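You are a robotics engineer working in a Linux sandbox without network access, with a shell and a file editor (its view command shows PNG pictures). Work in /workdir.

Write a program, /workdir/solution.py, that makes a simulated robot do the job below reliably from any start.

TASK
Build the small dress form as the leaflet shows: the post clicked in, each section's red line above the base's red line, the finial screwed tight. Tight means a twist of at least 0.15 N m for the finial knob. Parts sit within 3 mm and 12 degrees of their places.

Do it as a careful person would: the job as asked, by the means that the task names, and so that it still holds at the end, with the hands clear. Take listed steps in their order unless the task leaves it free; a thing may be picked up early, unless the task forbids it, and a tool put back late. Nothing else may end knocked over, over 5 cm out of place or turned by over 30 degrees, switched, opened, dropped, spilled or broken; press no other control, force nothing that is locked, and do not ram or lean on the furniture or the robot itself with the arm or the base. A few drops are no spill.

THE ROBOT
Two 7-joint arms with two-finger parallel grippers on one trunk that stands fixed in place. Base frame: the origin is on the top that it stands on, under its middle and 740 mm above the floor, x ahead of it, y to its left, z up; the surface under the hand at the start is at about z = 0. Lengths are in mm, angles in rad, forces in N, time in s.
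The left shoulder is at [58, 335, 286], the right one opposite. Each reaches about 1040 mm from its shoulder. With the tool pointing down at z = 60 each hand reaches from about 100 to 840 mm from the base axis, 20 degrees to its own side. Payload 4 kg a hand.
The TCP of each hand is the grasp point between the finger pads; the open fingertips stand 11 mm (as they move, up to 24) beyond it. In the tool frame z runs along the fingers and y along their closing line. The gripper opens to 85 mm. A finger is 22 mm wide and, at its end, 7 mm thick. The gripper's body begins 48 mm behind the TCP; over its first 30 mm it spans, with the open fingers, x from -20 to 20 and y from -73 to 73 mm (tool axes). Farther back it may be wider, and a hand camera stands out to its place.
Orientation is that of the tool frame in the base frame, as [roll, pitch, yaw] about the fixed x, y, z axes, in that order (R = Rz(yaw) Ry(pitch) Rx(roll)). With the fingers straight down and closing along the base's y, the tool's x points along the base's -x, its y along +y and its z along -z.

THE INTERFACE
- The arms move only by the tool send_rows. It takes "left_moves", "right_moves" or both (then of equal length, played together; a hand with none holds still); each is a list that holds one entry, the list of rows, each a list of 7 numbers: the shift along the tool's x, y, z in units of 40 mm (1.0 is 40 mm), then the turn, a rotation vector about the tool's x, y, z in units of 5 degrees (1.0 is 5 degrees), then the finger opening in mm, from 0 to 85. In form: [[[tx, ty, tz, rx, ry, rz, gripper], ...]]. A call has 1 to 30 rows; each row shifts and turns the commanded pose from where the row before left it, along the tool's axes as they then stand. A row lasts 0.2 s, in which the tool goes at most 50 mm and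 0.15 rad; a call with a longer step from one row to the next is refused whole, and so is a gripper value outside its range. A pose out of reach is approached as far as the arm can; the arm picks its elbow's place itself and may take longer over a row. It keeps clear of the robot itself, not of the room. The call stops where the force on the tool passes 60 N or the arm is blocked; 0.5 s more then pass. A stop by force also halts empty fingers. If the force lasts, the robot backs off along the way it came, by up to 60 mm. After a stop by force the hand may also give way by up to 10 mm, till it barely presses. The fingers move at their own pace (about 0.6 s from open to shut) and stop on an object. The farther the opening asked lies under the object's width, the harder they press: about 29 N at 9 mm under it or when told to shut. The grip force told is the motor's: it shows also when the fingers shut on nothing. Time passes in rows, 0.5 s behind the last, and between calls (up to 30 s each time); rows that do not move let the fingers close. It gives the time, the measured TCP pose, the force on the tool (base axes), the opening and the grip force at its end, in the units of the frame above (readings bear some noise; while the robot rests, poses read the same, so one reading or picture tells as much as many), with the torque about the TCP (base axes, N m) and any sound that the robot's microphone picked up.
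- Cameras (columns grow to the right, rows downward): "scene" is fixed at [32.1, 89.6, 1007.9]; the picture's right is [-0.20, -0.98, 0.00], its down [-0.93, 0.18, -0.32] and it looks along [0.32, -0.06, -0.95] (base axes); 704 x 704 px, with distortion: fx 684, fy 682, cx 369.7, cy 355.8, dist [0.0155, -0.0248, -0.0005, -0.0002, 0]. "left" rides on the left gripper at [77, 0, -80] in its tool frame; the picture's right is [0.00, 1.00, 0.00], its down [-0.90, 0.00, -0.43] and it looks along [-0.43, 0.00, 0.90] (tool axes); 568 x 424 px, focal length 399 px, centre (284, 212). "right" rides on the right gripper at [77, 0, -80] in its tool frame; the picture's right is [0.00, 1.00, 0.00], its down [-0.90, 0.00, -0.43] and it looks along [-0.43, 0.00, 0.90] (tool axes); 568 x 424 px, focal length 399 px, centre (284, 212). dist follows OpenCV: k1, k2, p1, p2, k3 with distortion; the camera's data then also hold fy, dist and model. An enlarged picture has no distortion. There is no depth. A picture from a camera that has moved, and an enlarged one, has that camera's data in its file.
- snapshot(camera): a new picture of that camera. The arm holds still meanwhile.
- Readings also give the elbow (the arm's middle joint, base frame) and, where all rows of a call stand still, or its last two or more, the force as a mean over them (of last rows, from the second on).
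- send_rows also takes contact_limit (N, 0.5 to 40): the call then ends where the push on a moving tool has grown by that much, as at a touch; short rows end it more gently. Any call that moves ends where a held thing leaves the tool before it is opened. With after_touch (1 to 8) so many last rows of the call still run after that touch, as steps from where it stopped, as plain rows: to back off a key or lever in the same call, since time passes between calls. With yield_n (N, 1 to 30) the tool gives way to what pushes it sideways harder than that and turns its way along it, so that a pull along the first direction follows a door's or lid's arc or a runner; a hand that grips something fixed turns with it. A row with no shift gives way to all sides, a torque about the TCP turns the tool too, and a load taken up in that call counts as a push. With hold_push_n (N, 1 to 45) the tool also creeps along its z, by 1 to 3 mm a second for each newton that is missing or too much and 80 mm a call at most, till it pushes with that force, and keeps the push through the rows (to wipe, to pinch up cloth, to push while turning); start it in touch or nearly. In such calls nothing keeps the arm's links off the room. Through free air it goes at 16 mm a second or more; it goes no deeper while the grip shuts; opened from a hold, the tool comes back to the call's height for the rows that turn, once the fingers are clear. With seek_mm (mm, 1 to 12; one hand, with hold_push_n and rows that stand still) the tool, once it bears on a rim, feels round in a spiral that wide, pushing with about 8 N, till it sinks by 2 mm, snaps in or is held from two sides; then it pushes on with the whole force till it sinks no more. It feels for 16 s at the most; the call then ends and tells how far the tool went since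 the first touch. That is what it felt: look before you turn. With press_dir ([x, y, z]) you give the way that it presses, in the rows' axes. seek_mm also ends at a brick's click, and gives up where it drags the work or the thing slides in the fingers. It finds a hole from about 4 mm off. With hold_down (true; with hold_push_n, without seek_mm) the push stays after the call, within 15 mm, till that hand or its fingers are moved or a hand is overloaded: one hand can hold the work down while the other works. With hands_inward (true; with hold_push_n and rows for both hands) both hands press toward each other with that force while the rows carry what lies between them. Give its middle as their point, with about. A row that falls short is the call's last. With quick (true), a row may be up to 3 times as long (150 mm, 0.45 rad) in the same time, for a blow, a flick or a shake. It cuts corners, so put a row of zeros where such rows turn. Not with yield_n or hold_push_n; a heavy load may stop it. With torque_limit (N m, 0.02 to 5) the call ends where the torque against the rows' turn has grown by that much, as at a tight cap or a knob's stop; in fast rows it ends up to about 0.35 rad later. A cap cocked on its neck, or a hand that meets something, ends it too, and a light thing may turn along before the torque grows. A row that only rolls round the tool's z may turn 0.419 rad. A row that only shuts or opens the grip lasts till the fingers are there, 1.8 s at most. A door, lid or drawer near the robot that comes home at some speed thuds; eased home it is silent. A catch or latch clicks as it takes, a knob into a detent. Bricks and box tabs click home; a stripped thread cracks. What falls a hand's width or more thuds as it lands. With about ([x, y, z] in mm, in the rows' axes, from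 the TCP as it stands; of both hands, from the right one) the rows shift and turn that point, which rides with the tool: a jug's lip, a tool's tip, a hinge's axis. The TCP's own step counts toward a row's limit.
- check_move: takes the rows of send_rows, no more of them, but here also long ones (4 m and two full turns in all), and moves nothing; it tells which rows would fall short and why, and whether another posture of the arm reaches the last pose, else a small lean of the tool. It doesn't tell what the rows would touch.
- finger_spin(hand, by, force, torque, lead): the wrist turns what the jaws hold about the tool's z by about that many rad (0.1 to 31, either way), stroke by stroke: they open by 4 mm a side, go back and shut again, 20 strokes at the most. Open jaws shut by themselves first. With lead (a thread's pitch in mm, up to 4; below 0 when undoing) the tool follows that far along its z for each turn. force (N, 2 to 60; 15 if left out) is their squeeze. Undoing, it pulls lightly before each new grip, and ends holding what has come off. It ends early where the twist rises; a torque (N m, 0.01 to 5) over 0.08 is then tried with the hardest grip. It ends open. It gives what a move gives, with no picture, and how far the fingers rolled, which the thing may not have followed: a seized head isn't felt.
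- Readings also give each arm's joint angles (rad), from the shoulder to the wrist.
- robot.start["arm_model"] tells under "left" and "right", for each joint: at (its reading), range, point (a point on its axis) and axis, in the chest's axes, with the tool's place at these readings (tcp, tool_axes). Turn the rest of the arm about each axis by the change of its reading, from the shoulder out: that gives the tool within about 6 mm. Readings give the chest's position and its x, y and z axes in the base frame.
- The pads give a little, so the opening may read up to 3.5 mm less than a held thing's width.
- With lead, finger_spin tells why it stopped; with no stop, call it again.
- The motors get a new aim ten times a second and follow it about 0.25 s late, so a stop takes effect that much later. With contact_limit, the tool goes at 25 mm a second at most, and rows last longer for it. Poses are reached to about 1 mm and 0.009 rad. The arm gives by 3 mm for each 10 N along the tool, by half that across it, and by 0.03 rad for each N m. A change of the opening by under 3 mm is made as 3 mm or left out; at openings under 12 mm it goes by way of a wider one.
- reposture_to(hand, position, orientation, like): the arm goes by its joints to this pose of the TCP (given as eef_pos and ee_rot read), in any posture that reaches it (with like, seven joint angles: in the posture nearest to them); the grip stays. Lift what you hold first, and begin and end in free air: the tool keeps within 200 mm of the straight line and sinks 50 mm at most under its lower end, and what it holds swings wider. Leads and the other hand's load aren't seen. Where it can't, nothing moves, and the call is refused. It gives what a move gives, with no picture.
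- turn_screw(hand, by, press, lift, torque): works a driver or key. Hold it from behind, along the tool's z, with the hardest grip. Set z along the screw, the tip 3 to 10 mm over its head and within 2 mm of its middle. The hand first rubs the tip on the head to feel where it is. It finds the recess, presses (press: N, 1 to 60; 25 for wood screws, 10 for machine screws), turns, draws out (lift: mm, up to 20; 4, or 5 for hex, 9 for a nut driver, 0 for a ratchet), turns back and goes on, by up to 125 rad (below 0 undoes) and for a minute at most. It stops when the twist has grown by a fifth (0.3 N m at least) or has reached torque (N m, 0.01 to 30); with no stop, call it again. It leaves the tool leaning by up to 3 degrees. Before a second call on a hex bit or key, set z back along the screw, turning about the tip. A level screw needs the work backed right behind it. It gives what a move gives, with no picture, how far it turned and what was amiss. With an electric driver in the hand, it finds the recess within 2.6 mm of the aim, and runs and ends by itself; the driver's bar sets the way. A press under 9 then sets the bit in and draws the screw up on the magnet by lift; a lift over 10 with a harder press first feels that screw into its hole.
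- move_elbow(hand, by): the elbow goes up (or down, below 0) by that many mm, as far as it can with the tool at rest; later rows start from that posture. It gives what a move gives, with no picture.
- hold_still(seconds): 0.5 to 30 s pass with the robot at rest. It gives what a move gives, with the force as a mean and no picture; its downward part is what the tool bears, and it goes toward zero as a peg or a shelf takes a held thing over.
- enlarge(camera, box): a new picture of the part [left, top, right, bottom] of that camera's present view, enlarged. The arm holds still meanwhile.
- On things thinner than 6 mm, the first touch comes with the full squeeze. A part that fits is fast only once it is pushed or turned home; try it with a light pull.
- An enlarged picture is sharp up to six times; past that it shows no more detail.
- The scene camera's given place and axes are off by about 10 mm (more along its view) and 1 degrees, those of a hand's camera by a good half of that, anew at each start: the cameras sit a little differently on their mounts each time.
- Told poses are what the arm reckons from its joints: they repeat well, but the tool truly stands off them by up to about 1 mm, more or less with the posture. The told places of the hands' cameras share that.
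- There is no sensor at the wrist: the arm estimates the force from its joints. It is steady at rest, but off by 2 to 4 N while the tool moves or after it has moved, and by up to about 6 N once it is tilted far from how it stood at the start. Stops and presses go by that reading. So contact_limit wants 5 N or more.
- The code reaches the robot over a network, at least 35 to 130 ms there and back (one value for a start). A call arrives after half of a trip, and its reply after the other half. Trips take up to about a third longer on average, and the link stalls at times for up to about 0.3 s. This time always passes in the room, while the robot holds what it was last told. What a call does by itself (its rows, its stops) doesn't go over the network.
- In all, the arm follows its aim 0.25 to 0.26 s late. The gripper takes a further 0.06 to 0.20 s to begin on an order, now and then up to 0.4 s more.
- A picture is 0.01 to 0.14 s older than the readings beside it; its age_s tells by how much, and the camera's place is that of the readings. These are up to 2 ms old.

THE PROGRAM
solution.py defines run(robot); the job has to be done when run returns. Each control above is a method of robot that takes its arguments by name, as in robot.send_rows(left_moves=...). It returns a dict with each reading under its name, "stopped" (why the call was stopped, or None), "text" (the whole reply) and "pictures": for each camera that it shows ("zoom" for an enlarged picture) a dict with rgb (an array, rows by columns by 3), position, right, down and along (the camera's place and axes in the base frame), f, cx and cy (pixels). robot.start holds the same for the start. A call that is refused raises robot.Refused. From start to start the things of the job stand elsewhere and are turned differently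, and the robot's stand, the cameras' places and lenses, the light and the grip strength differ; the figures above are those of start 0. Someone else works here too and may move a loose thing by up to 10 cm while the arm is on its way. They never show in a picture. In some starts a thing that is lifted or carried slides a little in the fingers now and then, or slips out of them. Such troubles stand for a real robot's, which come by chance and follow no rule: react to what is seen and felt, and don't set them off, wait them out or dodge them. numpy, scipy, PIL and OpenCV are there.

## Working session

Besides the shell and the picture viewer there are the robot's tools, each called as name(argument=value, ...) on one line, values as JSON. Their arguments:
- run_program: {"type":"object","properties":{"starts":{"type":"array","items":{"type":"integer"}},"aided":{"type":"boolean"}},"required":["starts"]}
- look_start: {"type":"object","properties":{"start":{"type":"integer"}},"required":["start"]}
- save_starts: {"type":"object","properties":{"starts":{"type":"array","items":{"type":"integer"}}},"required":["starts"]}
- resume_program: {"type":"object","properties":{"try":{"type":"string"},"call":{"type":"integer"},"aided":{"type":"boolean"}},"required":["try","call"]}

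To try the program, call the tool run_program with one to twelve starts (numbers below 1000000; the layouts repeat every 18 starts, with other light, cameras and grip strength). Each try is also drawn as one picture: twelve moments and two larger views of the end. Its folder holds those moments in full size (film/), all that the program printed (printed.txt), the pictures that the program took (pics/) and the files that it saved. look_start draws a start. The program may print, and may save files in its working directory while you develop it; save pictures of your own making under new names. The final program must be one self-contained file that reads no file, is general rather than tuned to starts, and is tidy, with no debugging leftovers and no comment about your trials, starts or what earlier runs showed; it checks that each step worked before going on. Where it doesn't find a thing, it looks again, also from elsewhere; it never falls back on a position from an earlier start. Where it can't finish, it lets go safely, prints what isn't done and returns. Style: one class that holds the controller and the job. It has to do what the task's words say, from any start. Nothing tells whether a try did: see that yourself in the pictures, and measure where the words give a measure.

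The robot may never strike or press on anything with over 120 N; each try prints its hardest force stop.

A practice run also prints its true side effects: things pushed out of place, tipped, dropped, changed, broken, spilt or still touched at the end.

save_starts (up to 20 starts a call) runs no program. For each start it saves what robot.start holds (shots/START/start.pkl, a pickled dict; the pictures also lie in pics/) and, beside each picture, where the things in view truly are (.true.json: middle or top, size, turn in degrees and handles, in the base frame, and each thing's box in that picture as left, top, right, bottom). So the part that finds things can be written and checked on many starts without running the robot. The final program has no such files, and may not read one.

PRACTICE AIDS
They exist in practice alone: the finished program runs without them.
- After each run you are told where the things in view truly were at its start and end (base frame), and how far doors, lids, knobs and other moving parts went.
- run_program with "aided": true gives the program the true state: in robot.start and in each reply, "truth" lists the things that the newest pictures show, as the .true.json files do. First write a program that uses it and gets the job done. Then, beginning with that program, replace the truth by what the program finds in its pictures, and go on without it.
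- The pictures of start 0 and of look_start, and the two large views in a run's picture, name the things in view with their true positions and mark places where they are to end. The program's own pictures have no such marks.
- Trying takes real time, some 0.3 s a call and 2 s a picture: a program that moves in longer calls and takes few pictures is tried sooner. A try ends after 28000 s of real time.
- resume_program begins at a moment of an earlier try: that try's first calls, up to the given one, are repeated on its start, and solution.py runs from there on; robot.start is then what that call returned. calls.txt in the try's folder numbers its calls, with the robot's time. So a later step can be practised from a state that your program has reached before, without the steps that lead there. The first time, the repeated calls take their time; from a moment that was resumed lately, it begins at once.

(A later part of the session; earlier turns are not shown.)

```bash
cd /workdir && cat d_look.py
```

```text
    # Looking

    def view(self, point, yaw, lean, distance):
        """The tool pose from which the camera looks at a point."""
        tool = leaning(yaw, lean)
        camera = tool @ LENS
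        return frame(tool[:3, :3], point - camera[:3, 2] * distance - camera[:3, 3])

    def face(self, hand, point, yaw, lean, distance):
        """Aims the camera at a point, from about the direction given."""
        ways = np.array(list(itertools.product((0, -20, 20, -45, 45, -75, 75), (0, -10, 10))))
        goals = [self.view(point, yaw + more, lean + up, distance) for more, up in ways]
        return self.go_to_any(hand, goals, np.abs(ways) @ (0.04, 0.1))

    def park(self, hand):
        if abs(self.aim[hand][1, 3]) < 440 or self.aim[hand][2, 3] < 400:
            self.go_to_any(hand, [leaning(-yaw * SIDE[hand], 0, (250, 470 * SIDE[hand], 430)) for yaw in (0, 60, 120)])

    def look(self, hand, point=None, radius=None):
        """A picture with the material of each pixel."""
        shot = self.picture(hand, point, radius)
        if hand not in self.table:
            self.table[hand] = table_colour(shot)
        shot.labels = np.where(unmasked(shot), materials(shot, self.table[hand]), UNSEEN)
        shot.labels[[0, -1]] = shot.labels[:, [0, -1]] = UNSEEN
        return shot

    def map_room(self, shots):
        """Places the leaflet, which leans back from its lower edge, and keeps the arms off the walls round it."""
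        sheets = []
        for shot in shots:
            areas = ndimage.label(ndimage.binary_opening(np.isin(shot.labels, (PAPER, STEEL)), np.ones((7, 7))))[0]
            white = np.bincount(areas.ravel(), (shot.labels == PAPER).ravel()) > 1500
            paper = rays(shot, np.argwhere(white[areas] & (areas > 0))[:, ::-1], 0)
            paper = paper[(paper[:, 0] > 280) & (np.abs(paper[:, 1]) < 420)]
            if len(paper) > 1000:
                turned = {angle: carry(spun(-angle), paper) for angle in range(-12, 13)}
                edges = {angle: points[points[:, 0] < np.percentile(points[:, 0], 0.2) + 15] for angle, points in turned.items()}
                angle = max(edges, key=lambda angle: len(edges[angle]))
                x, y, _ = edges[angle].T
                sheet = sheet_points((np.percentile(x, 10) - 4, y.min() - 8, 0), (0, np.ptp(y) + 16, 0), (135, 0, 265), 10)
                sheets.append(carry(spun(angle), sheet))
        if not sheets:
            raise Unfinished("the leaflet is not in sight")
        leaflet = np.vstack(sheets)
        self.room = np.vstack([leaflet, sheet_points((leaflet[:, 0].mean() + 120, -900, 0), (0, 1800, 0), (0, 0, 1000), 20),
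                               sheet_points((-100, min(leaflet[:, 1].min() - 400, -600), 0), (1000, 0, 0), (0, 0, 1000), 20)])

    def map_ground(self, shots):
        """Adds what the pictures show of the boards and of the cloth that lies about."""
        cells = np.dstack([*(np.indices(GRID_SHAPE) * CELL + GRID[:, None, None]), np.full(GRID_SHAPE, 5.0)])
        for shot in shots:
            self.sightings += [labels_at(shot, cells) == material for material in (TABLE, WOOD)]
        nearest = ndimage.distance_transform_edt(self.sightings.sum(0) == 0, return_distances=False, return_indices=True)
        board = ndimage.binary_opening((self.sightings[1] > self.sightings[0])[tuple(nearest)], np.ones((9, 9)))
        self.floor = BOARD * ndimage.binary_dilation(board, np.ones((5, 5)))
        space = np.array([cells[::5, ::5] + UP * height for height in (5, 35, 65, 95)])
        seen = np.array([labels_at(shot, space) for shot in shots])
        cloth = (seen == BLUE).any(0) & np.isin(seen, (BLUE, STEEL, BLACK, UNSEEN)).all(0) & ((seen != UNSEEN).sum(0) > 1)
        self.room = np.vstack([self.room, space[np.logical_and.accumulate(ndimage.binary_opening(cloth, np.ones((1, 3, 3))))]])

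    def loose(self):
        return [name for name in ORDER if name not in self.built]

    def covers(self, name):
        """The other parts of the form, which may hide some of this one, in its own frame."""
        return [(other, inv(self.poses[name]) @ self.poses[other]) for other in ("base", *self.built) if other != name]

    def place(self, name, pose):
        """Notes where a part is. The base stands level, and what is built on it goes along."""
        if name == "base":
            pose = frame(at=pose[:3, 3] * [1, 1, 0]) @ spun(np.degrees(np.arctan2(pose[1, 0], pose[0, 0])))
            self.poses.update({other: pose @ relative for other, relative in self.covers(name)})
        self.poses[name] = pose

    def calibrate(self, hand):
        """Finds how the camera sits on the hand, from views of the base all round; tells whether they agree."""
        middle, views = carry(self.poses["base"], 20 * UP), []
        for yaw, lean, distance in ((150, 25, 400), (150, 0, 270), (90, 0, 270), (30, 0, 270), (-30, 0, 270), (-60, -20, 300)):
            if self.face(hand, middle, -SIDE[hand] * yaw, lean, distance):
                shot = self.picture(hand, middle, 100)
                pose, score = fit("base", self.poses["base"], [shot], (15, 15, 15, 2, 2, 5), (16, 10, 6, 3, 2, 1.2, 1))
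                if score > 0.42:
                    views.append((shot.tool @ LENS, inv(shot.camera) @ pose @ lift(20)))
        if len(views) < 4:
            return False

        def misses(x):
            base = inv(frame(turn(UP * x[8]) @ self.poses["base"][:3, :3], (x[6], x[7], 20)))
            gaps = np.array([untwist(base @ told @ twist(x[:6]) @ seen) for told, seen in views])
            return np.concatenate([(gaps * [1, 1, 0.5, 50, 50, 100]).ravel(), x[:6] * np.repeat([0.05, 25], 3)])

        answer = least_squares(misses, [0] * 6 + [*middle[:2], 0], loss="soft_l1", f_scale=0.5)
        self.mounts[hand] = twist(answer.x[:6])
        self.place("base", frame(turn(UP * answer.x[8]) @ self.poses["base"][:3, :3], (*answer.x[6:8], 0)))
        return np.sort(np.abs(answer.fun[:-6]).reshape(-1, 6).max(1))[-2] < 2.5

    def survey(self, middle, yaw, names):
        """Looks at the table round `middle` from above and from two sides, and tells which of the parts it finds."""
        hand = HANDS[int(middle[1] < 0)]
        self.park(OTHER[hand])
        if not self.face(hand, np.array([*middle[:2], 0.0]), yaw, 25, 620):
            return []
        wide = [self.look(hand)]
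        tree, marks = self.obstacles(hand, *(ORDER if "base" in names else self.loose()), "base"), []
        for kind in ([name for name in kind if name in names] for kind in KINDS):
            for name in kind:
                for place in places(name, wide[0], tree, len(kind) + 1):
                    if all(mark.kind != kind or norm(mark.place - place) > SHAPES[name].span for mark in marks):
                        radius = 1.1 * SHAPES[name].span + 22
                        marks.append(SimpleNamespace(kind=kind, place=place, radius=radius, shots=[self.look(hand, place, radius)]))
        if marks and (self.built or "base" not in names):
            for side in (90 * SIDE[hand], -90 * SIDE[hand]):
                if self.face(hand, np.mean([mark.place for mark in marks], 0), side, -10, 480):
                    wide.append(self.look(hand))
                    for mark in marks:
                        if labels_at(wide[-1], mark.place) != UNSEEN:
                            mark.shots.append(self.look(hand, mark.place, mark.radius))
            self.map_ground(wide)
        covers = self.covers("base") if "base" in names else []
        results = [(*recognise(name, mark.place, mark.shots, covers), name) for mark in marks for name in mark.kind]
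        found = {}
        for score, pose, name in sorted(results, key=lambda result: -result[0]):
            at = carry(pose, SHAPES[name].middle)
            if (score > (0.36 if name == "post" else 0.42) and name not in found and at[2] < 75
                    and all(norm(at - other) > 20 for other in found.values())):
                found[name] = at
                self.place(name, bedded(name, pose))
        return list(found)

    def search(self, wanted, near=None):
        """Looks over the table, first round `near`, until it has seen the wanted parts; tells whether it has."""
        wanted = set(wanted)
        stations = [((x, side * y), side * yaw) for x, y, yaw in ((310, 240, 0), (260, 380, -60), (400, 330, 0), (270, 60, -90))
                    for side in (1, -1)]
        if near is not None:
            near = np.clip(near[:2], (260, -420), (420, 420))
            stations = [(near, 0), (near, -90 * np.sign(near[1])), *sorted(stations, key=lambda station: norm(near - station[0]))]
        for middle, yaw in stations:
            names = [name for kind in KINDS if wanted & set(kind) for name in kind if name not in self.built]
            wanted -= set(self.survey(middle, yaw, names))
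            if not wanted:
                return True
        return False

    def get_bearings(self):
        """Maps the room, finds the base, calibrates both cameras on it and finds the other parts."""
        for hand in HANDS:
            self.glide(hand, lift(max(0, 420 - self.aim[hand][2, 3])) @ self.aim[hand])
        self.room = np.vstack([sheet_points((570, -900, 0), (0, 1800, 0), (0, 0, 1000), 20),
                               sheet_points((0, -900, 280), (0, 1800, 0), (600, 0, 0), 20)])
        shots = []
        for hand in HANDS:
            self.park(OTHER[hand])
            self.face(hand, np.array([330, 200 * SIDE[hand], 0]), 0, 25, 620)
            shots.append(self.look(hand))
        self.map_room(shots)
        if not self.search(["base"], np.array([300, -10])):
            raise Unfinished("the base is nowhere to be seen")
        for hand in HANDS[::-1]:
            self.park(OTHER[hand])
            if not self.calibrate(hand):
                self.search(["base"], self.poses["base"][:3, 3])
                self.calibrate(hand)
        for hand, shot in zip(HANDS, shots):
            shot.camera = shot.camera @ self.mounts[hand]
        self.map_room(shots)
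        found = self.survey((310, 240), 0, SECTIONS) + self.survey((310, -240), 0, ("post", "disc", "finial"))
        if set(ORDER) - set(found):
            self.search(set(ORDER) - set(found), np.array([260, 380 if set(SECTIONS) - set(found) else -380]))
        if "post" in self.poses:
            cradle = carry(self.poses["post"], list(itertools.product((-14, 0, 14), [0], (35, 122, 200))))
            self.room = np.vstack([self.room, cradle[cradle[:, 2] > 22], cradle[cradle[:, 2] > 22] - 10 * UP])
```

```bash
cd /workdir && sed -n 1,230p e_job.py
```

```text
    def close_up(self, hand, name, pose):
        shape = SHAPES[name]
        return self.picture(hand, carry(pose, shape.middle), 1.15 * shape.span + 8)

    def stereo(self, hand, point, radius):
        """Two pictures of a place, from either side of where the hand stands."""
        start, shots = self.aim[hand], []
        for side in (-20, 20):
            self.glide(hand, start @ frame(at=(0, side, 0)), 14)
            shots.append(self.picture(hand, point, radius))
        return shots

    def watch(self, hand, point, radius):
        """Two pictures of a place, from directions far apart that the other arm does not block."""
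        ways = np.array(list(itertools.product(range(0, 360, 20), (-40, -25), (320, 430), (0, 90, 180, 270))))
        goals = np.array([self.view(point, *way[:3]) @ LENS @ spun(way[3]) @ inv(LENS) for way in ways])
        eyes = (goals @ LENS)[:, :3, 3]
        gaps = cKDTree(self.arm_points(OTHER[hand])).query(np.linspace(point, eyes, 25)[5:])[0].min(0)
        bearings, sights, first, shots = unit(eyes[:, :2] - point[:2]), unit(eyes - point), None, []
        alike = 12 * (bearings @ bearings.T) ** 4 + np.interp(sights @ sights.T, (0.8, 0.97, 0.98), (0, 30, 1000))
        for _ in range(2):
            cost, q = self.rate_poses(hand, goals)
            cost += np.maximum(45 - gaps[:, None], 0) / 5 + ways[:, 2:3] / 100
            first = self.travel(hand, goals, cost + (alike[first] if shots else (alike + cost.min(1)).min(1))[:, None], q)
            if first is None:
                raise Mishap("there is no view of it")
            shots.append(self.picture(hand, point, radius))
        return shots

    def measure(self, name, pose, shots, doubt, covers=()):
        """Fits a part's pose to pictures, starting `doubt` mm or so from it."""
        swing = min(15, 70 * doubt / SHAPES[name].span)
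        reaches = [reach for reach in (12, 8, 5, 3, 2, 1.5, 1, 1) if reach <= 2 * doubt]
        return fit(name, pose, shots, (doubt, doubt, doubt, swing, swing, 1.5 * doubt), reaches, covers)

    # Planning

    def seat(self, name):
        """Where a part sits in the finished form."""
        below = ORDER[1:ORDER.index(name)]
        return self.poses["base"] @ lift(SOCKET_FLOOR + COLLAR * (name != "post") + sum(SHAPES[part].height for part in below))

    def entry(self, name):
        """How far over its seat a part is clear of what it goes into or onto."""
        return (SOCKET_RIM if name == "post" else SOCKET_FLOOR + SHAPES["post"].height) - self.seat(name)[2, 3]

    def rate_grips(self, hand, name, choice, places, rise, taking, caution=0):
        """Costs and postures for each grip at each place, to take the part up there or to put it down."""
        routes = np.array([[[lift(rise) @ tool, lift(rise / 2) @ tool, tool, tool @ lift(-BACK_OFF)]
                            for tool in places @ grip.pose] for grip in choice])
        return self.rate(hand, self.obstacles(hand, name), routes[:, :, ::-1] if taking else routes,
                         [(grip.width, grip.gape) for grip in choice], caution)

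    def crossing(self, hand, tools):
        """What it costs that the wrist stands on the other arm's side, from where that arm has to watch."""
        return 8 * np.maximum(SIDE[hand] * tools[:, 1, 2] - 0.2, 0)

    def free_places(self, name, near):
        """For some free spots, the nearest first: the poses in which a part may be let go there, and which of them fit."""
        shape, tree = SHAPES[name], self.obstacles("left", name)
        size = int(2 * (shape.radii.max() + 10) / CELL)
        flat = ndimage.maximum_filter(self.floor, size) == ndimage.minimum_filter(self.floor, size)
        cells = np.argwhere((flat & (self.sightings.sum(0) > 0))[::8, ::8]) * 8
        spots = np.column_stack([cells * CELL + GRID, self.floor[tuple(cells.T)]])
        spots = spots[(np.abs(spots[:, :2] - (340, 0)) < (180, 450)).all(1)]
        spots = spots[tree.query(spots + 20 * UP)[0] > np.clip(shape.span + 25, 50, 80)]
        chosen = []
        for spot in spots[np.argsort(norm(spots - near, axis=1))]:
            if len(chosen) < 10 and all(norm(spot - other[:3, 3]) > 100 for other in chosen):
                chosen.append(frame(at=spot))
        places = np.reshape(chosen, (-1, 1, 4, 4)) @ layings(name)[0]
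        return places, self.hand_gap(tree, lift(6) @ places, part_balls(name)) > 10

    def plan(self, name, choice, shunned):
        """The next leg for a part, if any: hand, grip, and where to set it down for a new grip (None: onto the form).

        It weighs all chains of grips and resting places, and rates a grip at a spot once the best chain uses it.
        """
        pose, (lying, states, risks, tilted) = self.poses[name], layings(name)
        holds, (places, fits) = list(itertools.product(HANDS, range(len(choice)))), self.free_places(name, pose[:3, 3])
        effort = np.array([2 + choice[i].cost + 2 * shunned.count((hand, i)) for hand, i in holds])
        take, put = (np.hstack([self.rate_grips(hand, name, choice, place @ SYMMETRY[name], *manner)[0].min((1, 2)) for hand in HANDS])
                     for place, *manner in ((pose, 60, True), (self.seat(name), self.entry(name) + HOVER, False, 3)))
        put[[choice[i].pose[2, 2] > (-0.99 if name == "finial" else 0) for _, i in holds]] = np.inf
        put += [self.crossing(hand, self.seat(name) @ SYMMETRY[name] @ choice[i].pose).min() for hand, i in holds]
        low = np.array([[(carry(lying @ grip.pose, balls[:, :3])[..., 2] - balls[:, 3]).min(1) < 1
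                         for balls in (hand_balls(round(grip.width)), hand_balls(round(grip.gape)))] for grip in choice]).any(1)
        table = np.where(np.tile(low, (2, 1))[:, None] | ~fits | self.begun(name, pose), np.inf, 0)
        unrated = np.ones((*table.shape[:2], 1))
        firsts, detours = np.unique(states, return_index=True)[1], norm((places - pose)[..., :3, 3], axis=2) / 400
        for attempt in range(400):
            laying = table + unrated * (0.6 + attempt / 50)
            lifting, finish = np.where(tilted, np.inf, laying), put + effort
            for _ in range(3):
                onward = np.minimum.reduceat((lifting + finish[:, None, None]).min(0), firsts, axis=1)[:, states] + risks + detours
                finish = np.minimum(put, (laying + onward).min((1, 2), initial=np.inf)) + effort
            first = hold = np.argmin(take + finish)
            if np.isinf(take[first] + finish[first]):
                break
            stops, links = [], []
            while finish[hold] < put[hold] + effort[hold]:
                spot, k = np.unravel_index(np.argmin(laying[hold] + onward), onward.shape)
                links.append((hold, spot))
                hold = np.argmin(lifting[:, spot, states == states[k]].min(1) + finish)
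                links.append((hold, spot))
                stops.append(places[spot, k])
            links = [link for link in links if unrated[link]]
            if not links:
                return *holds[first], stops[0] if stops else None
            for hold, spot in links:
                (hand, i), some = holds[hold], np.isfinite(table[hold, spot])
                if unrated[hold, spot]:
                    table[hold, spot, some] = self.rate_grips(hand, name, [choice[i]], places[spot, some], 60, False, 3)[0][0].min(1)
                unrated[hold, spot] = 0
        return None

    # Handling

    def nudge(self, hand, goal, stride, limit):
        """Glides on through a passing rise of force, but not against a lasting one; tells whether it got there."""
        if self.glide(hand, goal, stride, contact_limit=limit):
            return True
        self.glide(hand, frame(at=3 * unit(self.aim[hand][:3, 3] - goal[:3, 3])) @ self.aim[hand], 3)
        return self.glide(hand, goal, stride, contact_limit=limit)

    def approach(self, hand, name, grip, pose):
        """Puts the open fingers round a part, looking at it again on the way in; tells its pose."""
        shape, covers = SHAPES[name], self.covers(name) if self.begun(name, pose) else []
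        shots = self.stereo(hand, carry(pose, shape.middle), 1.15 * shape.span + 12)
        for back, doubt in ((30, 4), (0, 2), (0, 1.5)):
            pose, score = self.measure(name, pose, shots, doubt, covers)
            if score < 0.3 or norm(carry(pose, shape.middle) - carry(self.poses[name], shape.middle)) > 12:
                raise Mishap("it is no longer where it was")
            if back and not self.glide(hand, pose @ grip.pose @ lift(-BACK_OFF), 14):
                raise Mishap("it is out of reach")
            goal = pose @ grip.pose @ lift(-back)
            if not self.nudge(hand, goal, 5, 10):
                if back or norm((self.aim[hand] - goal)[:3, 3]) > 5:
                    raise Mishap("something is in the fingers' way")
                self.glide(hand, self.aim[hand] @ lift(-3), 3)
                return lift(2) @ pose
            if doubt > 1.5:
                shots.append(self.close_up(hand, name, pose))
                if self.measure(name, pose, shots[-1:], 2, covers)[1] < 0.25:
                    raise Mishap("it is no longer where it was")
        return pose

    def take(self, hand, name, grip, target, rise):
        """Goes to a part, in a posture from which the way to the target is short, and closes the fingers on it."""
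        poses = self.poses[name] @ SYMMETRY[name]
        (cost,), (q,) = self.rate_grips(hand, name, [grip], poses, 60, True)
        strain, later = self.rate_grips(hand, name, [grip], target @ SYMMETRY[name], rise, False)
        cost += (strain.ravel() + 0.5 * np.abs(q[:, :, None] - later.reshape(-1, 7)).sum(3)).min(2)
        self.busy = hand
        self.jaws(hand, grip.gape)
        way = self.travel(hand, poses @ grip.pose @ lift(-BACK_OFF), cost, q)
        if way is None:
            raise Mishap("the way to it is barred")
        pose = self.approach(hand, name, grip, poses[way])
        width = self.jaws(hand, 0)
        if name == "post" and abs(width + grip.width - 2 * sum(BAR[:2])) < 3:
            pose = pose @ spun(90)
        elif not -4 < grip.width - width < min(9, grip.width / 3):
            raise Mishap("the fingers did not close on it")
        if name in SECTIONS:
            self.jaws(hand, width - EASE)
        self.held = SimpleNamespace(hand=hand, name=name, grip=grip, width=width, origin=pose, pose=inv(self.aim[hand]) @ pose)
        del self.poses[name]

    def carried(self):
        return self.aim[self.held.hand] @ self.held.pose

    def hold_in(self, shots):
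        """Measures how the held part sits between the pads, where it may have slid or swung."""
        held, tool = self.held, self.aim[self.held.hand]
        pose, score = self.measure(held.name, self.carried(), shots, 4)
        if score < 0.5:
            slides = [frame(at=(x, 0, z)) @ spun(angle, (0, 1, 0))
                      for x, z in ((0, 0), (-8, 0), (8, 0), (0, 8)) for angle in (-12, 0, 12)]
            fits = [self.measure(held.name, tool @ slide @ held.pose, shots, 4) for slide in slides]
            pose, score = max([(pose, score + 0.03), *fits], key=lambda result: result[1])
        if score < 0.22:
            raise Mishap("it does not sit in the fingers as it should")
        held.pose = inv(tool) @ pose

    def check_hold(self):
        """Looks at the held part with the same hand's camera, which tells only the larger slides."""
        shots = [self.close_up(self.held.hand, self.held.name, self.carried())]
        if self.measure(self.held.name, self.carried(), shots, 2)[1] < 0.4:
            self.hold_in(shots)

    def hoist(self):
        held = self.held
        rise = self.entry(held.name) + HOVER - self.height() if self.begun(held.name, held.origin) else 60
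        self.glide(held.hand, lift(rise) @ self.aim[held.hand], 10)
        self.check_hold()

    def bring(self, places, rise, costs=0.0):
        """Carries the held part to `rise` over the easiest of the places, and tells which that is."""
        held = self.held
        grip = SimpleNamespace(pose=inv(held.pose), width=held.grip.width, gape=held.grip.gape)
        for spare, caution in ((1.5, 0), (8, -2)):
            (cost,), (q,) = self.rate_grips(held.hand, held.name, [grip], lift(spare) @ places, rise - spare, False, caution)
            way = self.travel(held.hand, lift(rise) @ places @ grip.pose, cost + np.reshape(costs, (-1, 1)), q)
            if way is not None:
                return places[way]
        raise Mishap("the way on is barred")

    def steer(self, pose, stride, limit):
        """Moves the held part straight to a pose; tells whether it got there without touching."""
        return self.nudge(self.held.hand, pose @ inv(self.held.pose), stride, limit)

    def release(self, pose):
        """Lets go of the held part, which is taken to be in this pose."""
        held = self.held
        self.poses[held.name], self.held = pose, None
        self.withdraw(held.hand, held.grip.gape)

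    def withdraw(self, hand, gape):
        """Opens the fingers and backs them off what is near, unless that leads toward something."""
        self.jaws(hand, gape)
        tools = self.aim[hand] @ np.array([lift(0), lift(-BACK_OFF)])
        before, after = self.hand_gap(self.obstacles(hand), tools, hand_balls(round(gape)))
        if before < 60 and after > min(before, 0):
            self.glide(hand, tools[1], 12)

    def set_down(self, place):
        """Lowers the held part onto a place on the table or a board, and lets go."""
        if self.steer(lift(5) @ place, 5, 8):
```

```bash
cd /workdir && sed -n 230,460p e_job.py; cat tw.py e8.py
```

```text
        if self.steer(lift(5) @ place, 5, 8):
            self.steer(lift(-5) @ place, 0.8, 5)
        self.release(place)

    def put_back(self):
        """Sets the held part down on a free spot, upright if it can be, or else where it came from."""
        held = self.held
        self.park(OTHER[held.hand])
        with contextlib.suppress(Mishap):
            self.check_hold()
        places, fits = (values[:5] for values in self.free_places(held.name, self.carried()[:3, 3]))
        places = np.vstack([[held.origin], places[fits]])
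        costs = np.hstack([np.inf if self.begun(held.name, held.origin) else 0, (2 * fits + layings(held.name)[2])[fits]])
        steep = (places @ inv(held.pose))[:, 2, 2] < -0.1
        self.set_down(self.bring(places[steep], 60, costs[steep]))

    # The steps of the leaflet

    def height(self):
        """How far the held part is over its seat."""
        return (self.carried() - self.seat(self.held.name))[2, 3]

    def lower(self, height, stride, limit):
        """Moves the held part straight down to a height over its seat; tells whether it is there."""
        if self.height() > height:
            self.steer(lift(height - self.height()) @ self.carried(), stride, limit)
        return self.height() < height + 1

    def press(self, force, **options):
        """Pushes the held part straight down."""
        hand = self.held.hand
        self.rest(hand, 3, hold_push_n=force, press_dir=(-self.aim[hand][2, :3]).tolist(), **options)
        self.aim[hand] = frame(self.aim[hand][:3, :3], self.state[hand + "_eef_pos"])

    def watch_foot(self, hand, name, pose):
        shape = SHAPES[name]
        return self.watch(hand, carry(pose, UP * min(shape.height / 4, 15)), min(2.4 * shape.span, 75))

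    def follow_form(self, anchor, shots):
        """Corrects the form's place by pictures of its base or its post; tells whether it stands about where it did."""
        pose = self.poses[anchor]
        found, score = fit(anchor, pose, shots, (4, 4, 1, 0.05, 0.05, 0.3), (8, 5, 3, 2, 1.5, 1, 1), self.covers(anchor))
        if score > 0.35:
            self.place("base", found @ inv(pose) @ self.poses["base"])
        return score > 0.35

    def line_up(self, turned):
        """Brings the held part to just over its entry, by what the free hand's camera shows of it and of the form."""
        held = self.held
        anchor, entry = "base" if held.name == "post" else "post", self.entry(held.name)
        for _ in range(3):
            shots = self.watch_foot(OTHER[held.hand], held.name, lift(-10) @ self.carried())
            if not self.follow_form(anchor, shots):
                raise Mishap(f"the {anchor} is no longer where it was")
            self.hold_in(shots)
            goal = lift(entry + HOVER) @ self.seat(held.name) @ turned
            near = shift(held.name, self.carried(), goal) < 7
            self.park(OTHER[held.hand])
            self.steer(goal, 5, 10)
            if near:
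                return self.lower(entry + 3, 3, 8)
        raise Mishap("it cannot be lined up")

    def click_post(self):
        """Feels the held post into the base and pushes until it clicks; tells whether it did."""
        self.clicked = False
        if not self.lower(6, 1.5, 7):
            self.press(15, seek_mm=3)
        for force in (30, 42):
            if self.height() < 10 and not self.clicked:
                self.press(force)
        return self.clicked

    def thread(self):
        """Lowers the held part over the post until it rests on its seat; tells whether it did."""
        hand, engaged = self.held.hand, max(2, self.entry(self.held.name) - STUD - 4)
        for _ in range(4):
            if self.lower(engaged, 1.5, 6) and self.lower(5, 4, 12):
                self.glide(hand, lift(-3 - self.height()) @ self.aim[hand], 1, contact_limit=7)
                return True
            self.press(8, seek_mm=3)
        return False

    def spin(self, hand, by, torque):
        reply = self.note(self.robot.finger_spin(hand=hand, by=by, force=15, lead=1.0, torque=torque))
        return "rose to the torque" in reply["text"]

    def screw(self):
        """Sets the held finial on the stud and turns it until it is tight; tells whether it found the stud."""
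        held = self.held
        self.lower(2, 0.7, 5)
        if self.height() > 8.5:
            self.press(8, seek_mm=3)
        if self.height() > 8.5:
            return False
        self.held = None
        self.tight = any(self.spin(held.hand, 25, 0.21) for _ in range(5))
        self.spin(held.hand, 3, 0.3)
        return True

    def mount(self):
        """Puts the held part on the form and lets go of it."""
        held = self.held
        step = {"post": self.click_post, "finial": self.screw}.get(held.name, self.thread)
        hover = self.entry(held.name) + HOVER
        if not (self.begun(held.name, held.origin) and step()):
            self.hoist()
            seats = self.seat(held.name) @ SYMMETRY[held.name]
            turned = inv(seats[0]) @ self.bring(seats, hover, self.crossing(held.hand, seats @ inv(held.pose)))
            for _ in range(3):
                self.line_up(turned)
                if step():
                    break
                self.glide(held.hand, lift(hover - self.height()) @ self.aim[held.hand], 5)
            else:
                raise Mishap("it does not go into its place")
        self.held = held
        self.release(self.seat(held.name))

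    def begun(self, name, pose):
        """Whether a part in this pose is on the form, however loosely."""
        off = inv(self.seat(name)) @ pose
        return norm(off[:2, 3]) < 8 and off[2, 2] > 0.9 and off[2, 3] > -5

    def done(self, name):
        off = inv(self.seat(name)) @ self.poses[name]
        return (self.begun(name, self.poses[name]) and off[2, 3] < 3 and (name not in SECTIONS or off[0, 0] > 0.985)
                and {"post": self.clicked, "finial": self.tight}.get(name, True))

    def locate(self, name):
        """Finds where a part has got to: on its seat, caught on the stud, or somewhere on the table."""
        near = self.poses.get(name, self.aim[self.busy])[:3, 3]
        self.park(self.busy)
        for height in (0, self.entry(name) - STUD)[:1 + (name in SECTIONS)]:
            self.poses[name] = start = lift(height) @ self.seat(name)
            shots = self.watch_foot(OTHER[self.busy], name, start)
            for guess in (start, lift(5) @ start, *(start @ spun(angle) for angle in (-20, 20) if height)):
                self.poses[name], score = self.measure(name, guess, shots, 4, self.covers(name))
                if score > (0.33 if name in SECTIONS else 0.48) and self.begun(name, self.poses[name]):
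                    return
        del self.poses[name]
        if not self.search([name], near):
            raise Mishap("it is nowhere to be seen")

    def recover(self, name):
        """Empties the hand, gets it clear, and finds the base and the part anew."""
        if self.held:
            self.put_back()
        else:
            self.withdraw(self.busy, self.opening[self.busy] or 45)
        self.park(OTHER[self.busy])
        middle = carry(self.poses["base"], 20 * UP)
        if not (self.follow_form("base", self.watch(self.busy, middle, 90)) or self.search(["base"], middle)):
            raise Mishap("the base is nowhere to be seen")
        self.locate(name)

    def advance(self, name, shunned):
        """Takes a part one leg on: onto the form, or to a place on the table where it gets a new grip."""
        for hand in HANDS:
            self.park(hand)
        for spare in (24 if name in SECTIONS else 18, 9):
            leg = self.plan(name, grips(name, spare), shunned)
            if leg:
                break
        else:
            raise Mishap("no hand can get at it")
        hand, choice, place = leg
        shunned.append((hand, choice))
        if place is None:
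            self.take(hand, name, grips(name, spare)[choice], self.seat(name), self.entry(name) + HOVER)
            self.mount()
            self.locate(name)
            return
        self.take(hand, name, grips(name, spare)[choice], place, 60)
        self.hoist()
        place = self.bring(place @ SYMMETRY[name], 60)
        self.check_hold()
        self.set_down(place)
        shunned.pop()
        if place[2, 2] < 0.99 and not self.search([name], place[:3, 3]):
            raise Mishap("it is nowhere to be seen")

    def install(self, name):
        """Works at a part until it is seen to be in its place."""
        shunned, mishaps, astray = [], [], name not in self.poses
        for _ in range(30):
            try:
                self.recover(name) if astray else self.advance(name, shunned)
                astray = False
            except (Mishap, self.robot.Refused) as mishap:
                mishaps.append(str(mishap))
                if mishaps.count(mishaps[-1]) > 5:
                    raise Unfinished(f"{name}: {mishap}") from None
                print(f"{name}: {mishap}; trying again")
                astray = True
            if not astray and self.done(name):
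                self.poses[name] = self.seat(name)
                self.built.append(name)
                return
        raise Unfinished(f"the {name} would not go on")

    def let_go(self):
        """Frees the hand that holds a part: on a free spot, or else on whatever lies right under it."""
        with contextlib.suppress(Mishap, self.robot.Refused):
            self.put_back()
        if self.held:
            with contextlib.suppress(Mishap):
                self.steer(lift(-self.carried()[2, 3] - 50) @ self.carried(), 4, 6)
                self.release(self.carried())

    def build(self):
        try:
            self.get_bearings()
            for name in ORDER:
                self.install(name)
            print("The dress form is built.")
        except (Unfinished, self.robot.Refused) as error:
            print(f"Stopped, since {error}. Not in place: {', '.join(self.loose())}.")
            if self.held:
                self.let_go()
        for hand in HANDS:
            self.park(hand)

import pickle, time
np.set_printoptions(precision=2,suppress=True,linewidth=200)
NAMES={'dress form base':'base','form post':'post','neck disc':'disc','finial knob':'finial',**{n+' section':n for n in SECTIONS}}
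def true_pose(name,t):
    R=spun(t['yaw'])
    if name=='post' and t['tilt']>45: R=R@spun(90,(1,0,0))
    if name=='finial' and t['tilt']>45: R=R@spun(t['tilt'],(0,1,0))
    return frame(at=t['centre'])@R@lift(-SHAPES[name].height/2)
def true_world(b,T):
    b.poses={NAMES[n]:true_pose(NAMES[n],t) for n,t in T.items() if n in NAMES}
    xy=np.moveaxis(np.indices(GRID_SHAPE),0,-1)*CELL+GRID; room=[]
    for n,t in T.items():
        if 'board' in n:
            l=(xy-t['centre'][:2])@spun(t['yaw'])[:2,:2]; b.floor[(np.abs(l)<np.array(t['size'][:2])/2+4).all(-1)]=9
        if 'leaflet' in n:
            u,s=np.meshgrid(np.linspace(-210,210,43),np.linspace(0,1,30)); 
            room.append(carry(frame(at=[*t['centre'][:2],0])@spun(t['yaw']),np.column_stack([u.ravel(),-96.5+135*s.ravel(),265*s.ravel()])))
            y,z=np.meshgrid(np.arange(-900,900,20),np.arange(0,1000,20)); room.append(np.column_stack([y.ravel()*0+t['centre'][0]+93,y.ravel(),z.ravel()]))
        if 'shorts' in n:
            c=np.array(t['corners'],float); u,v=[a.ravel()[:,None] for a in np.meshgrid(*[np.linspace(0,1,20)]*2)]
            p=(c[0]*(1-u)+c[1]*u)*(1-v)+(c[3]*(1-u)+c[2]*u)*v
            room+=[p*[1,1,0]+UP*z for z in (20,60,100)]
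    x,z=np.meshgrid(np.arange(-100,900,20),np.arange(0,1000,20)); room.append(np.column_stack([x.ravel(),x.ravel()*0+T['post parts board']['centre'][1]-445,z.ravel()]))
    b.room=np.vstack(room)

TR=[]
def say(*a): TR.append(' '.join(str(x) for x in a))
def extra(r): return [l.replace("the force on the tool changed by as much as was asked; the commanded pose now lies on the row's line, as far along as the tool got",'contact')[:260] for l in r['text'].split('\n') if l and not any(l.startswith(k) for k in('chest','left_','right_','time_s','left joints','right joints','truth','head pan','stops so far'))]
def brief(b,h,tag=''):
    r=b.state; say(' ',tag,'t',r['time_s'],h,r[h+'_eef_pos'],'F',r[h+'_force'],'w',r[h+'_width'],r[h+'_finger_force'],'q',r[h+'_joint angles'])
def draw(name,pose,shot,covers=()):
    im=np.ascontiguousarray(shot.rgb).copy()
    tc=inv(shot.camera)@pose; P,_,K=outline(SHAPES[name],inv(tc)[:3,3],covers); L=carry(tc,P)
    for uv,kind in zip(pixels(shot,L[L[:,2]>20]),K[L[:,2]>20]):
        if np.abs(uv).max()<3000: cv2.circle(im,tuple(int(round(x*16)) for x in uv),14,[(0,255,255),(0,255,0),(255,255,0),(255,0,255)][kind],-1,cv2.LINE_AA,4)
    return im
def sheet(ims,out,cols=3):
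    from PIL import Image
    ims=[cv2.resize(i,(ims[0].shape[1],ims[0].shape[0])) for i in ims]; ims+=[ims[0]*0]*(-len(ims)%cols)
    Image.fromarray(np.vstack([np.hstack(ims[i:i+cols]) for i in range(0,len(ims),cols)])).save(out)
def desc(p):
    yaw=np.degrees(np.arctan2(p[0,1],-p[1,1])); R=(spun(-yaw)@p); return f'y{yaw:.0f} L{np.degrees(np.arctan2(R[0,2],-R[2,2])):.0f} {p[:3,3].round()}'
def pd(name,p): return f"{carry(p,UP*SHAPES[name].height/2).round(1)} tilt {np.degrees(np.arccos(np.clip(p[2,2],-1,1))):.1f} yaw {np.degrees(np.arctan2(p[1,0],p[0,0])):.1f}"
def deg(p): return untwist(p)*[1,1,1,57.3,57.3,57.3]
LOG=[]
def log(tag,name,pose,shot,score,covers=()):
    im=draw(name,pose,shot,covers); cv2.putText(im,f'{len(LOG)} {tag} {score:.2f}',(5,26),0,.9,(255,255,0),2); LOG.append(cv2.resize(im,(426,318),interpolation=cv2.INTER_AREA))
def flush():
    for i in range(0,len(LOG),12): sheet(LOG[i:i+12],f'log{i//12}.png',4)
    open('trace.txt','w').write('\n'.join(TR)+'\n')
def dump(b): return {k:v for k,v in vars(b).items() if k not in('robot','state','links','chest')}
def save(b,f='state.pkl'): pickle.dump(dump(b),open(f,'wb'))
def load_shot(path,width,mount=np.eye(4)):
    import json
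    from PIL import Image
    j=json.load(open(path+'.json')); axes=Rotation.from_matrix(np.column_stack([j['right'],j['down'],j['along']])).as_matrix(); told=frame(axes,j['position'])
    return SimpleNamespace(rgb=np.array(Image.open(path+'.png').convert('RGB')),tool=told@inv(LENS),camera=told@mount,f=j['f'],cache={},centre=np.array([j['cx'],j['cy']])-.5,width=width)
class Spy:
    def __init__(s,r): s.r=r; s.start=r.start; s.Refused=r.Refused; s.n=0; s.T={t['name']:t for t in r.start.get('truth',[])}; s.t=0
    def __getattr__(s,k):
        def f(**kw):
            s.n+=1
            try: r=getattr(s.r,k)(**kw)
            except s.Refused as e: say('     ! refused',k,str(e)[:200]); raise
            s.t=r.get('time_s',s.t); x=extra(r) if k not in('snapshot','enlarge') else []
            if x or r.get('stopped'): say('     !',s.n,s.t,k,x or r['stopped'])
            for t in r.get('truth',[]): s.T[t['name']]=t
            return r
        return f
def trace(*names):
    for n in names:
        def w(s,*a,_f=getattr(DressFormBuilder,n),_n=n,**k):
            show=lambda x: x if isinstance(x,(str,int,float,list,tuple,bool,np.bool_)) or x is None else x.round() if getattr(x,'ndim',0)==1 and len(x)<8 else '.'
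            say(f'[{s.robot.n} t{s.robot.t:.0f}]',_n,*map(show,a)); r=_f(s,*a,**k)
            if r is not None: say('   ->',_n,show(r))
            return r
        setattr(DressFormBuilder,n,w)
_rec=recognise
def recognise(name,place,shots,*a):
    s,p=_rec(name,place,shots,*a)
    if s>.33: say('    rec',name,len(shots),round(s,2),pd(name,p))
    return s,p
def data(n):
    import glob
    return pickle.load(open(glob.glob(f'/workdir/runs/*_start{n}/data.pkl')[0],'rb'))
COLS=np.array([(0,110,0),(255,200,150),(150,150,0),(220,100,40),(120,0,120),(255,230,0),(255,0,0),(0,0,0),(0,200,255),(230,230,230),(0,0,255),(90,90,90)],np.uint8)
def plot(b,T=None):
    im=np.dstack([b.floor*12+60*(b.sightings.sum(0)>0)]*3).astype(np.uint8); px=lambda p:((np.atleast_2d(p)[:,:2]-GRID)/CELL).round().astype(int).clip(0,np.array(GRID_SHAPE)-1).T
    im[tuple(px(b.room))]=(80,160,255)
    for n,p in b.poses.items(): im[tuple(px(carry(p,SHAPES[n].skin)))]=COLS[SHAPES[n].paint]
    im=np.ascontiguousarray(im)
    for n,t in (T or {}).items():
        if 'size' in t and ('board' in n or 'leaflet' in n):
            c=carry(frame(at=t['centre'])@spun(t['yaw']),np.array([(1,1,0),(1,-1,0),(-1,-1,0),(-1,1,0)])*t['size']/2); cv2.polylines(im,[px(c).T[:,::-1].astype(np.int32)],True,(0,255,0),1)
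        if 'corners' in t: cv2.polylines(im,[px(np.array(t['corners'])).T[:,::-1].astype(np.int32)],True,(0,255,0),1)
    return im[50:420,90:810][::-1,::-1]
def boot(robot,n,st):
    r=Spy(robot); r.start={**pickle.load(open(f'/workdir/shots/{n%18}/start.pkl','rb')),**robot.start}
    b=DressFormBuilder(r); vars(b).update(pickle.load(open('/workdir/runs/'+st,'rb'))); return r,b
trace('survey','search','take','bring','set_down','click_post','thread','screw','locate','recover','put_back','install','spin','line_up')
D=DressFormBuilder
_fit=fit; QUIET=[0]
def note_fit(who,name,pose,p,s,shots,covers=()):
    m=frame(at=SHAPES[name].middle); say('    fit',len(LOG),who,name,len(shots),f'{s:.2f}',deg(inv(pose@m)@p@m),pd(name,p))
    for sh in (shots if who in('line_up','locate','hold_in') else shots[-1:]): log(who,name,p,sh,s,covers)
LAST={}
def fit(name,pose,shots,slack,reaches,covers=(),leeway=.5):
    import sys
    p,s=_fit(name,pose,shots,slack,reaches,covers,leeway); who=sys._getframe(1).f_code.co_name
    if who in('measure','follow_form'): who=sys._getframe(2).f_code.co_name
    LAST[id(p)]=(s,p)
    if who not in('settle','<listcomp>','<genexpr>','calibrate','hold_in') and not(who=='approach' and len(shots) in(1,3) and s>.4): note_fit(who,name,pose,p,s,shots,covers)
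    return p,s
def wrap(n,after):
    f=getattr(D,n)
    def w(s,*a,**k):
        r=f(s,*a,**k); after(s,r,*a,**k); return r
    setattr(D,n,w)
def tru(s,name):
    return [(t['centre'],t['yaw'],t['tilt']) for k,t in s.robot.T.items() if NAMES.get(k)==name]
_hi=D.hold_in
def hi(s,shots):
    p0=s.carried()
    try: _hi(s,shots)
    except Mishap: note_fit('hold_in',s.held.name,p0,p0,0,shots); raise
    note_fit('hold_in',s.held.name,p0,s.carried(),_fit(s.held.name,s.carried(),shots,[.01]*6,(1,))[1],shots)
D.hold_in=hi
wrap('plan',lambda s,r,name,ch,sh:say('  plan',r[0],desc(ch[r[1]].pose),'w',round(ch[r[1]].width,1),round(ch[r[1]].gape),None if r[2] is None else pd(name,r[2])) if r else say('  no plan'))
wrap('jaws',lambda s,r,h,o:s.state[h+'_finger_force']>.5 and say('    jaws',round(o,1),r,s.state[h+'_finger_force']))
wrap('press',lambda s,r,*a,**k:say('    press',a,k,s.carried()[:3,3],round(s.height(),1),s.state[s.held.hand+'_force']))
wrap('steer',lambda s,r,p,*a:say('    steer',r,p[:3,3],(s.carried()[:3,3]-p[:3,3]).round(1),s.state[s.held.hand+'_force']))
_rel=D.release
def rel(s,pose): say('    release',s.carried()[:3,3],s.state[s.held.hand+'_force']); _rel(s,pose)
D.release=rel
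_ins=D.install
def ins(s,name):
    save(s,f'state_{name}.pkl'); _ins(s,name); say('TRUE',name,tru(s,name),'want',pd(name,s.seat(name)))
D.install=ins
NM=[0]
def print(*a):
    say('PRINT',*a); NM[0]+=1
    if NM[0]>10: raise RuntimeError('too many')
def run(robot):
    import traceback
    r=Spy(robot); b=DressFormBuilder(r); t0=time.process_time()
    try: b.build()
    except Exception: say(traceback.format_exc())
    finally: say('END calls',r.n,'t',r.t,'cpu',round(time.process_time()-t0),b.built); save(b); flush()

_fw=D.find_way
def fw(s,h,g,c,*a):
    t0=time.process_time(); r=_fw(s,h,g,c,*a); dt=time.process_time()-t0
    if s.held and s.held.hand==h and r[1]:
        q=np.vstack([np.linspace(a,b,20) for a,b in zip(r[1],r[1][1:])]); p=s.chain(h,q)[0][:,:3,3]; d=norm(np.diff(p,axis=0),axis=1)
        say('    carry len',round(d.sum()),'chord',round(norm(p[-1]-p[0])),'z',p[[0,-1],2].round(),'max',round(p[:,2].max()),'joints',np.abs(np.diff(q,axis=0)).sum().round(1))
    if dt>3 or r[0] is None or len(r[1])>4: say('    way',h,len(g),r[0],r[1] and len(r[1]),round(dt,1))
    return r
D.find_way=fw
```

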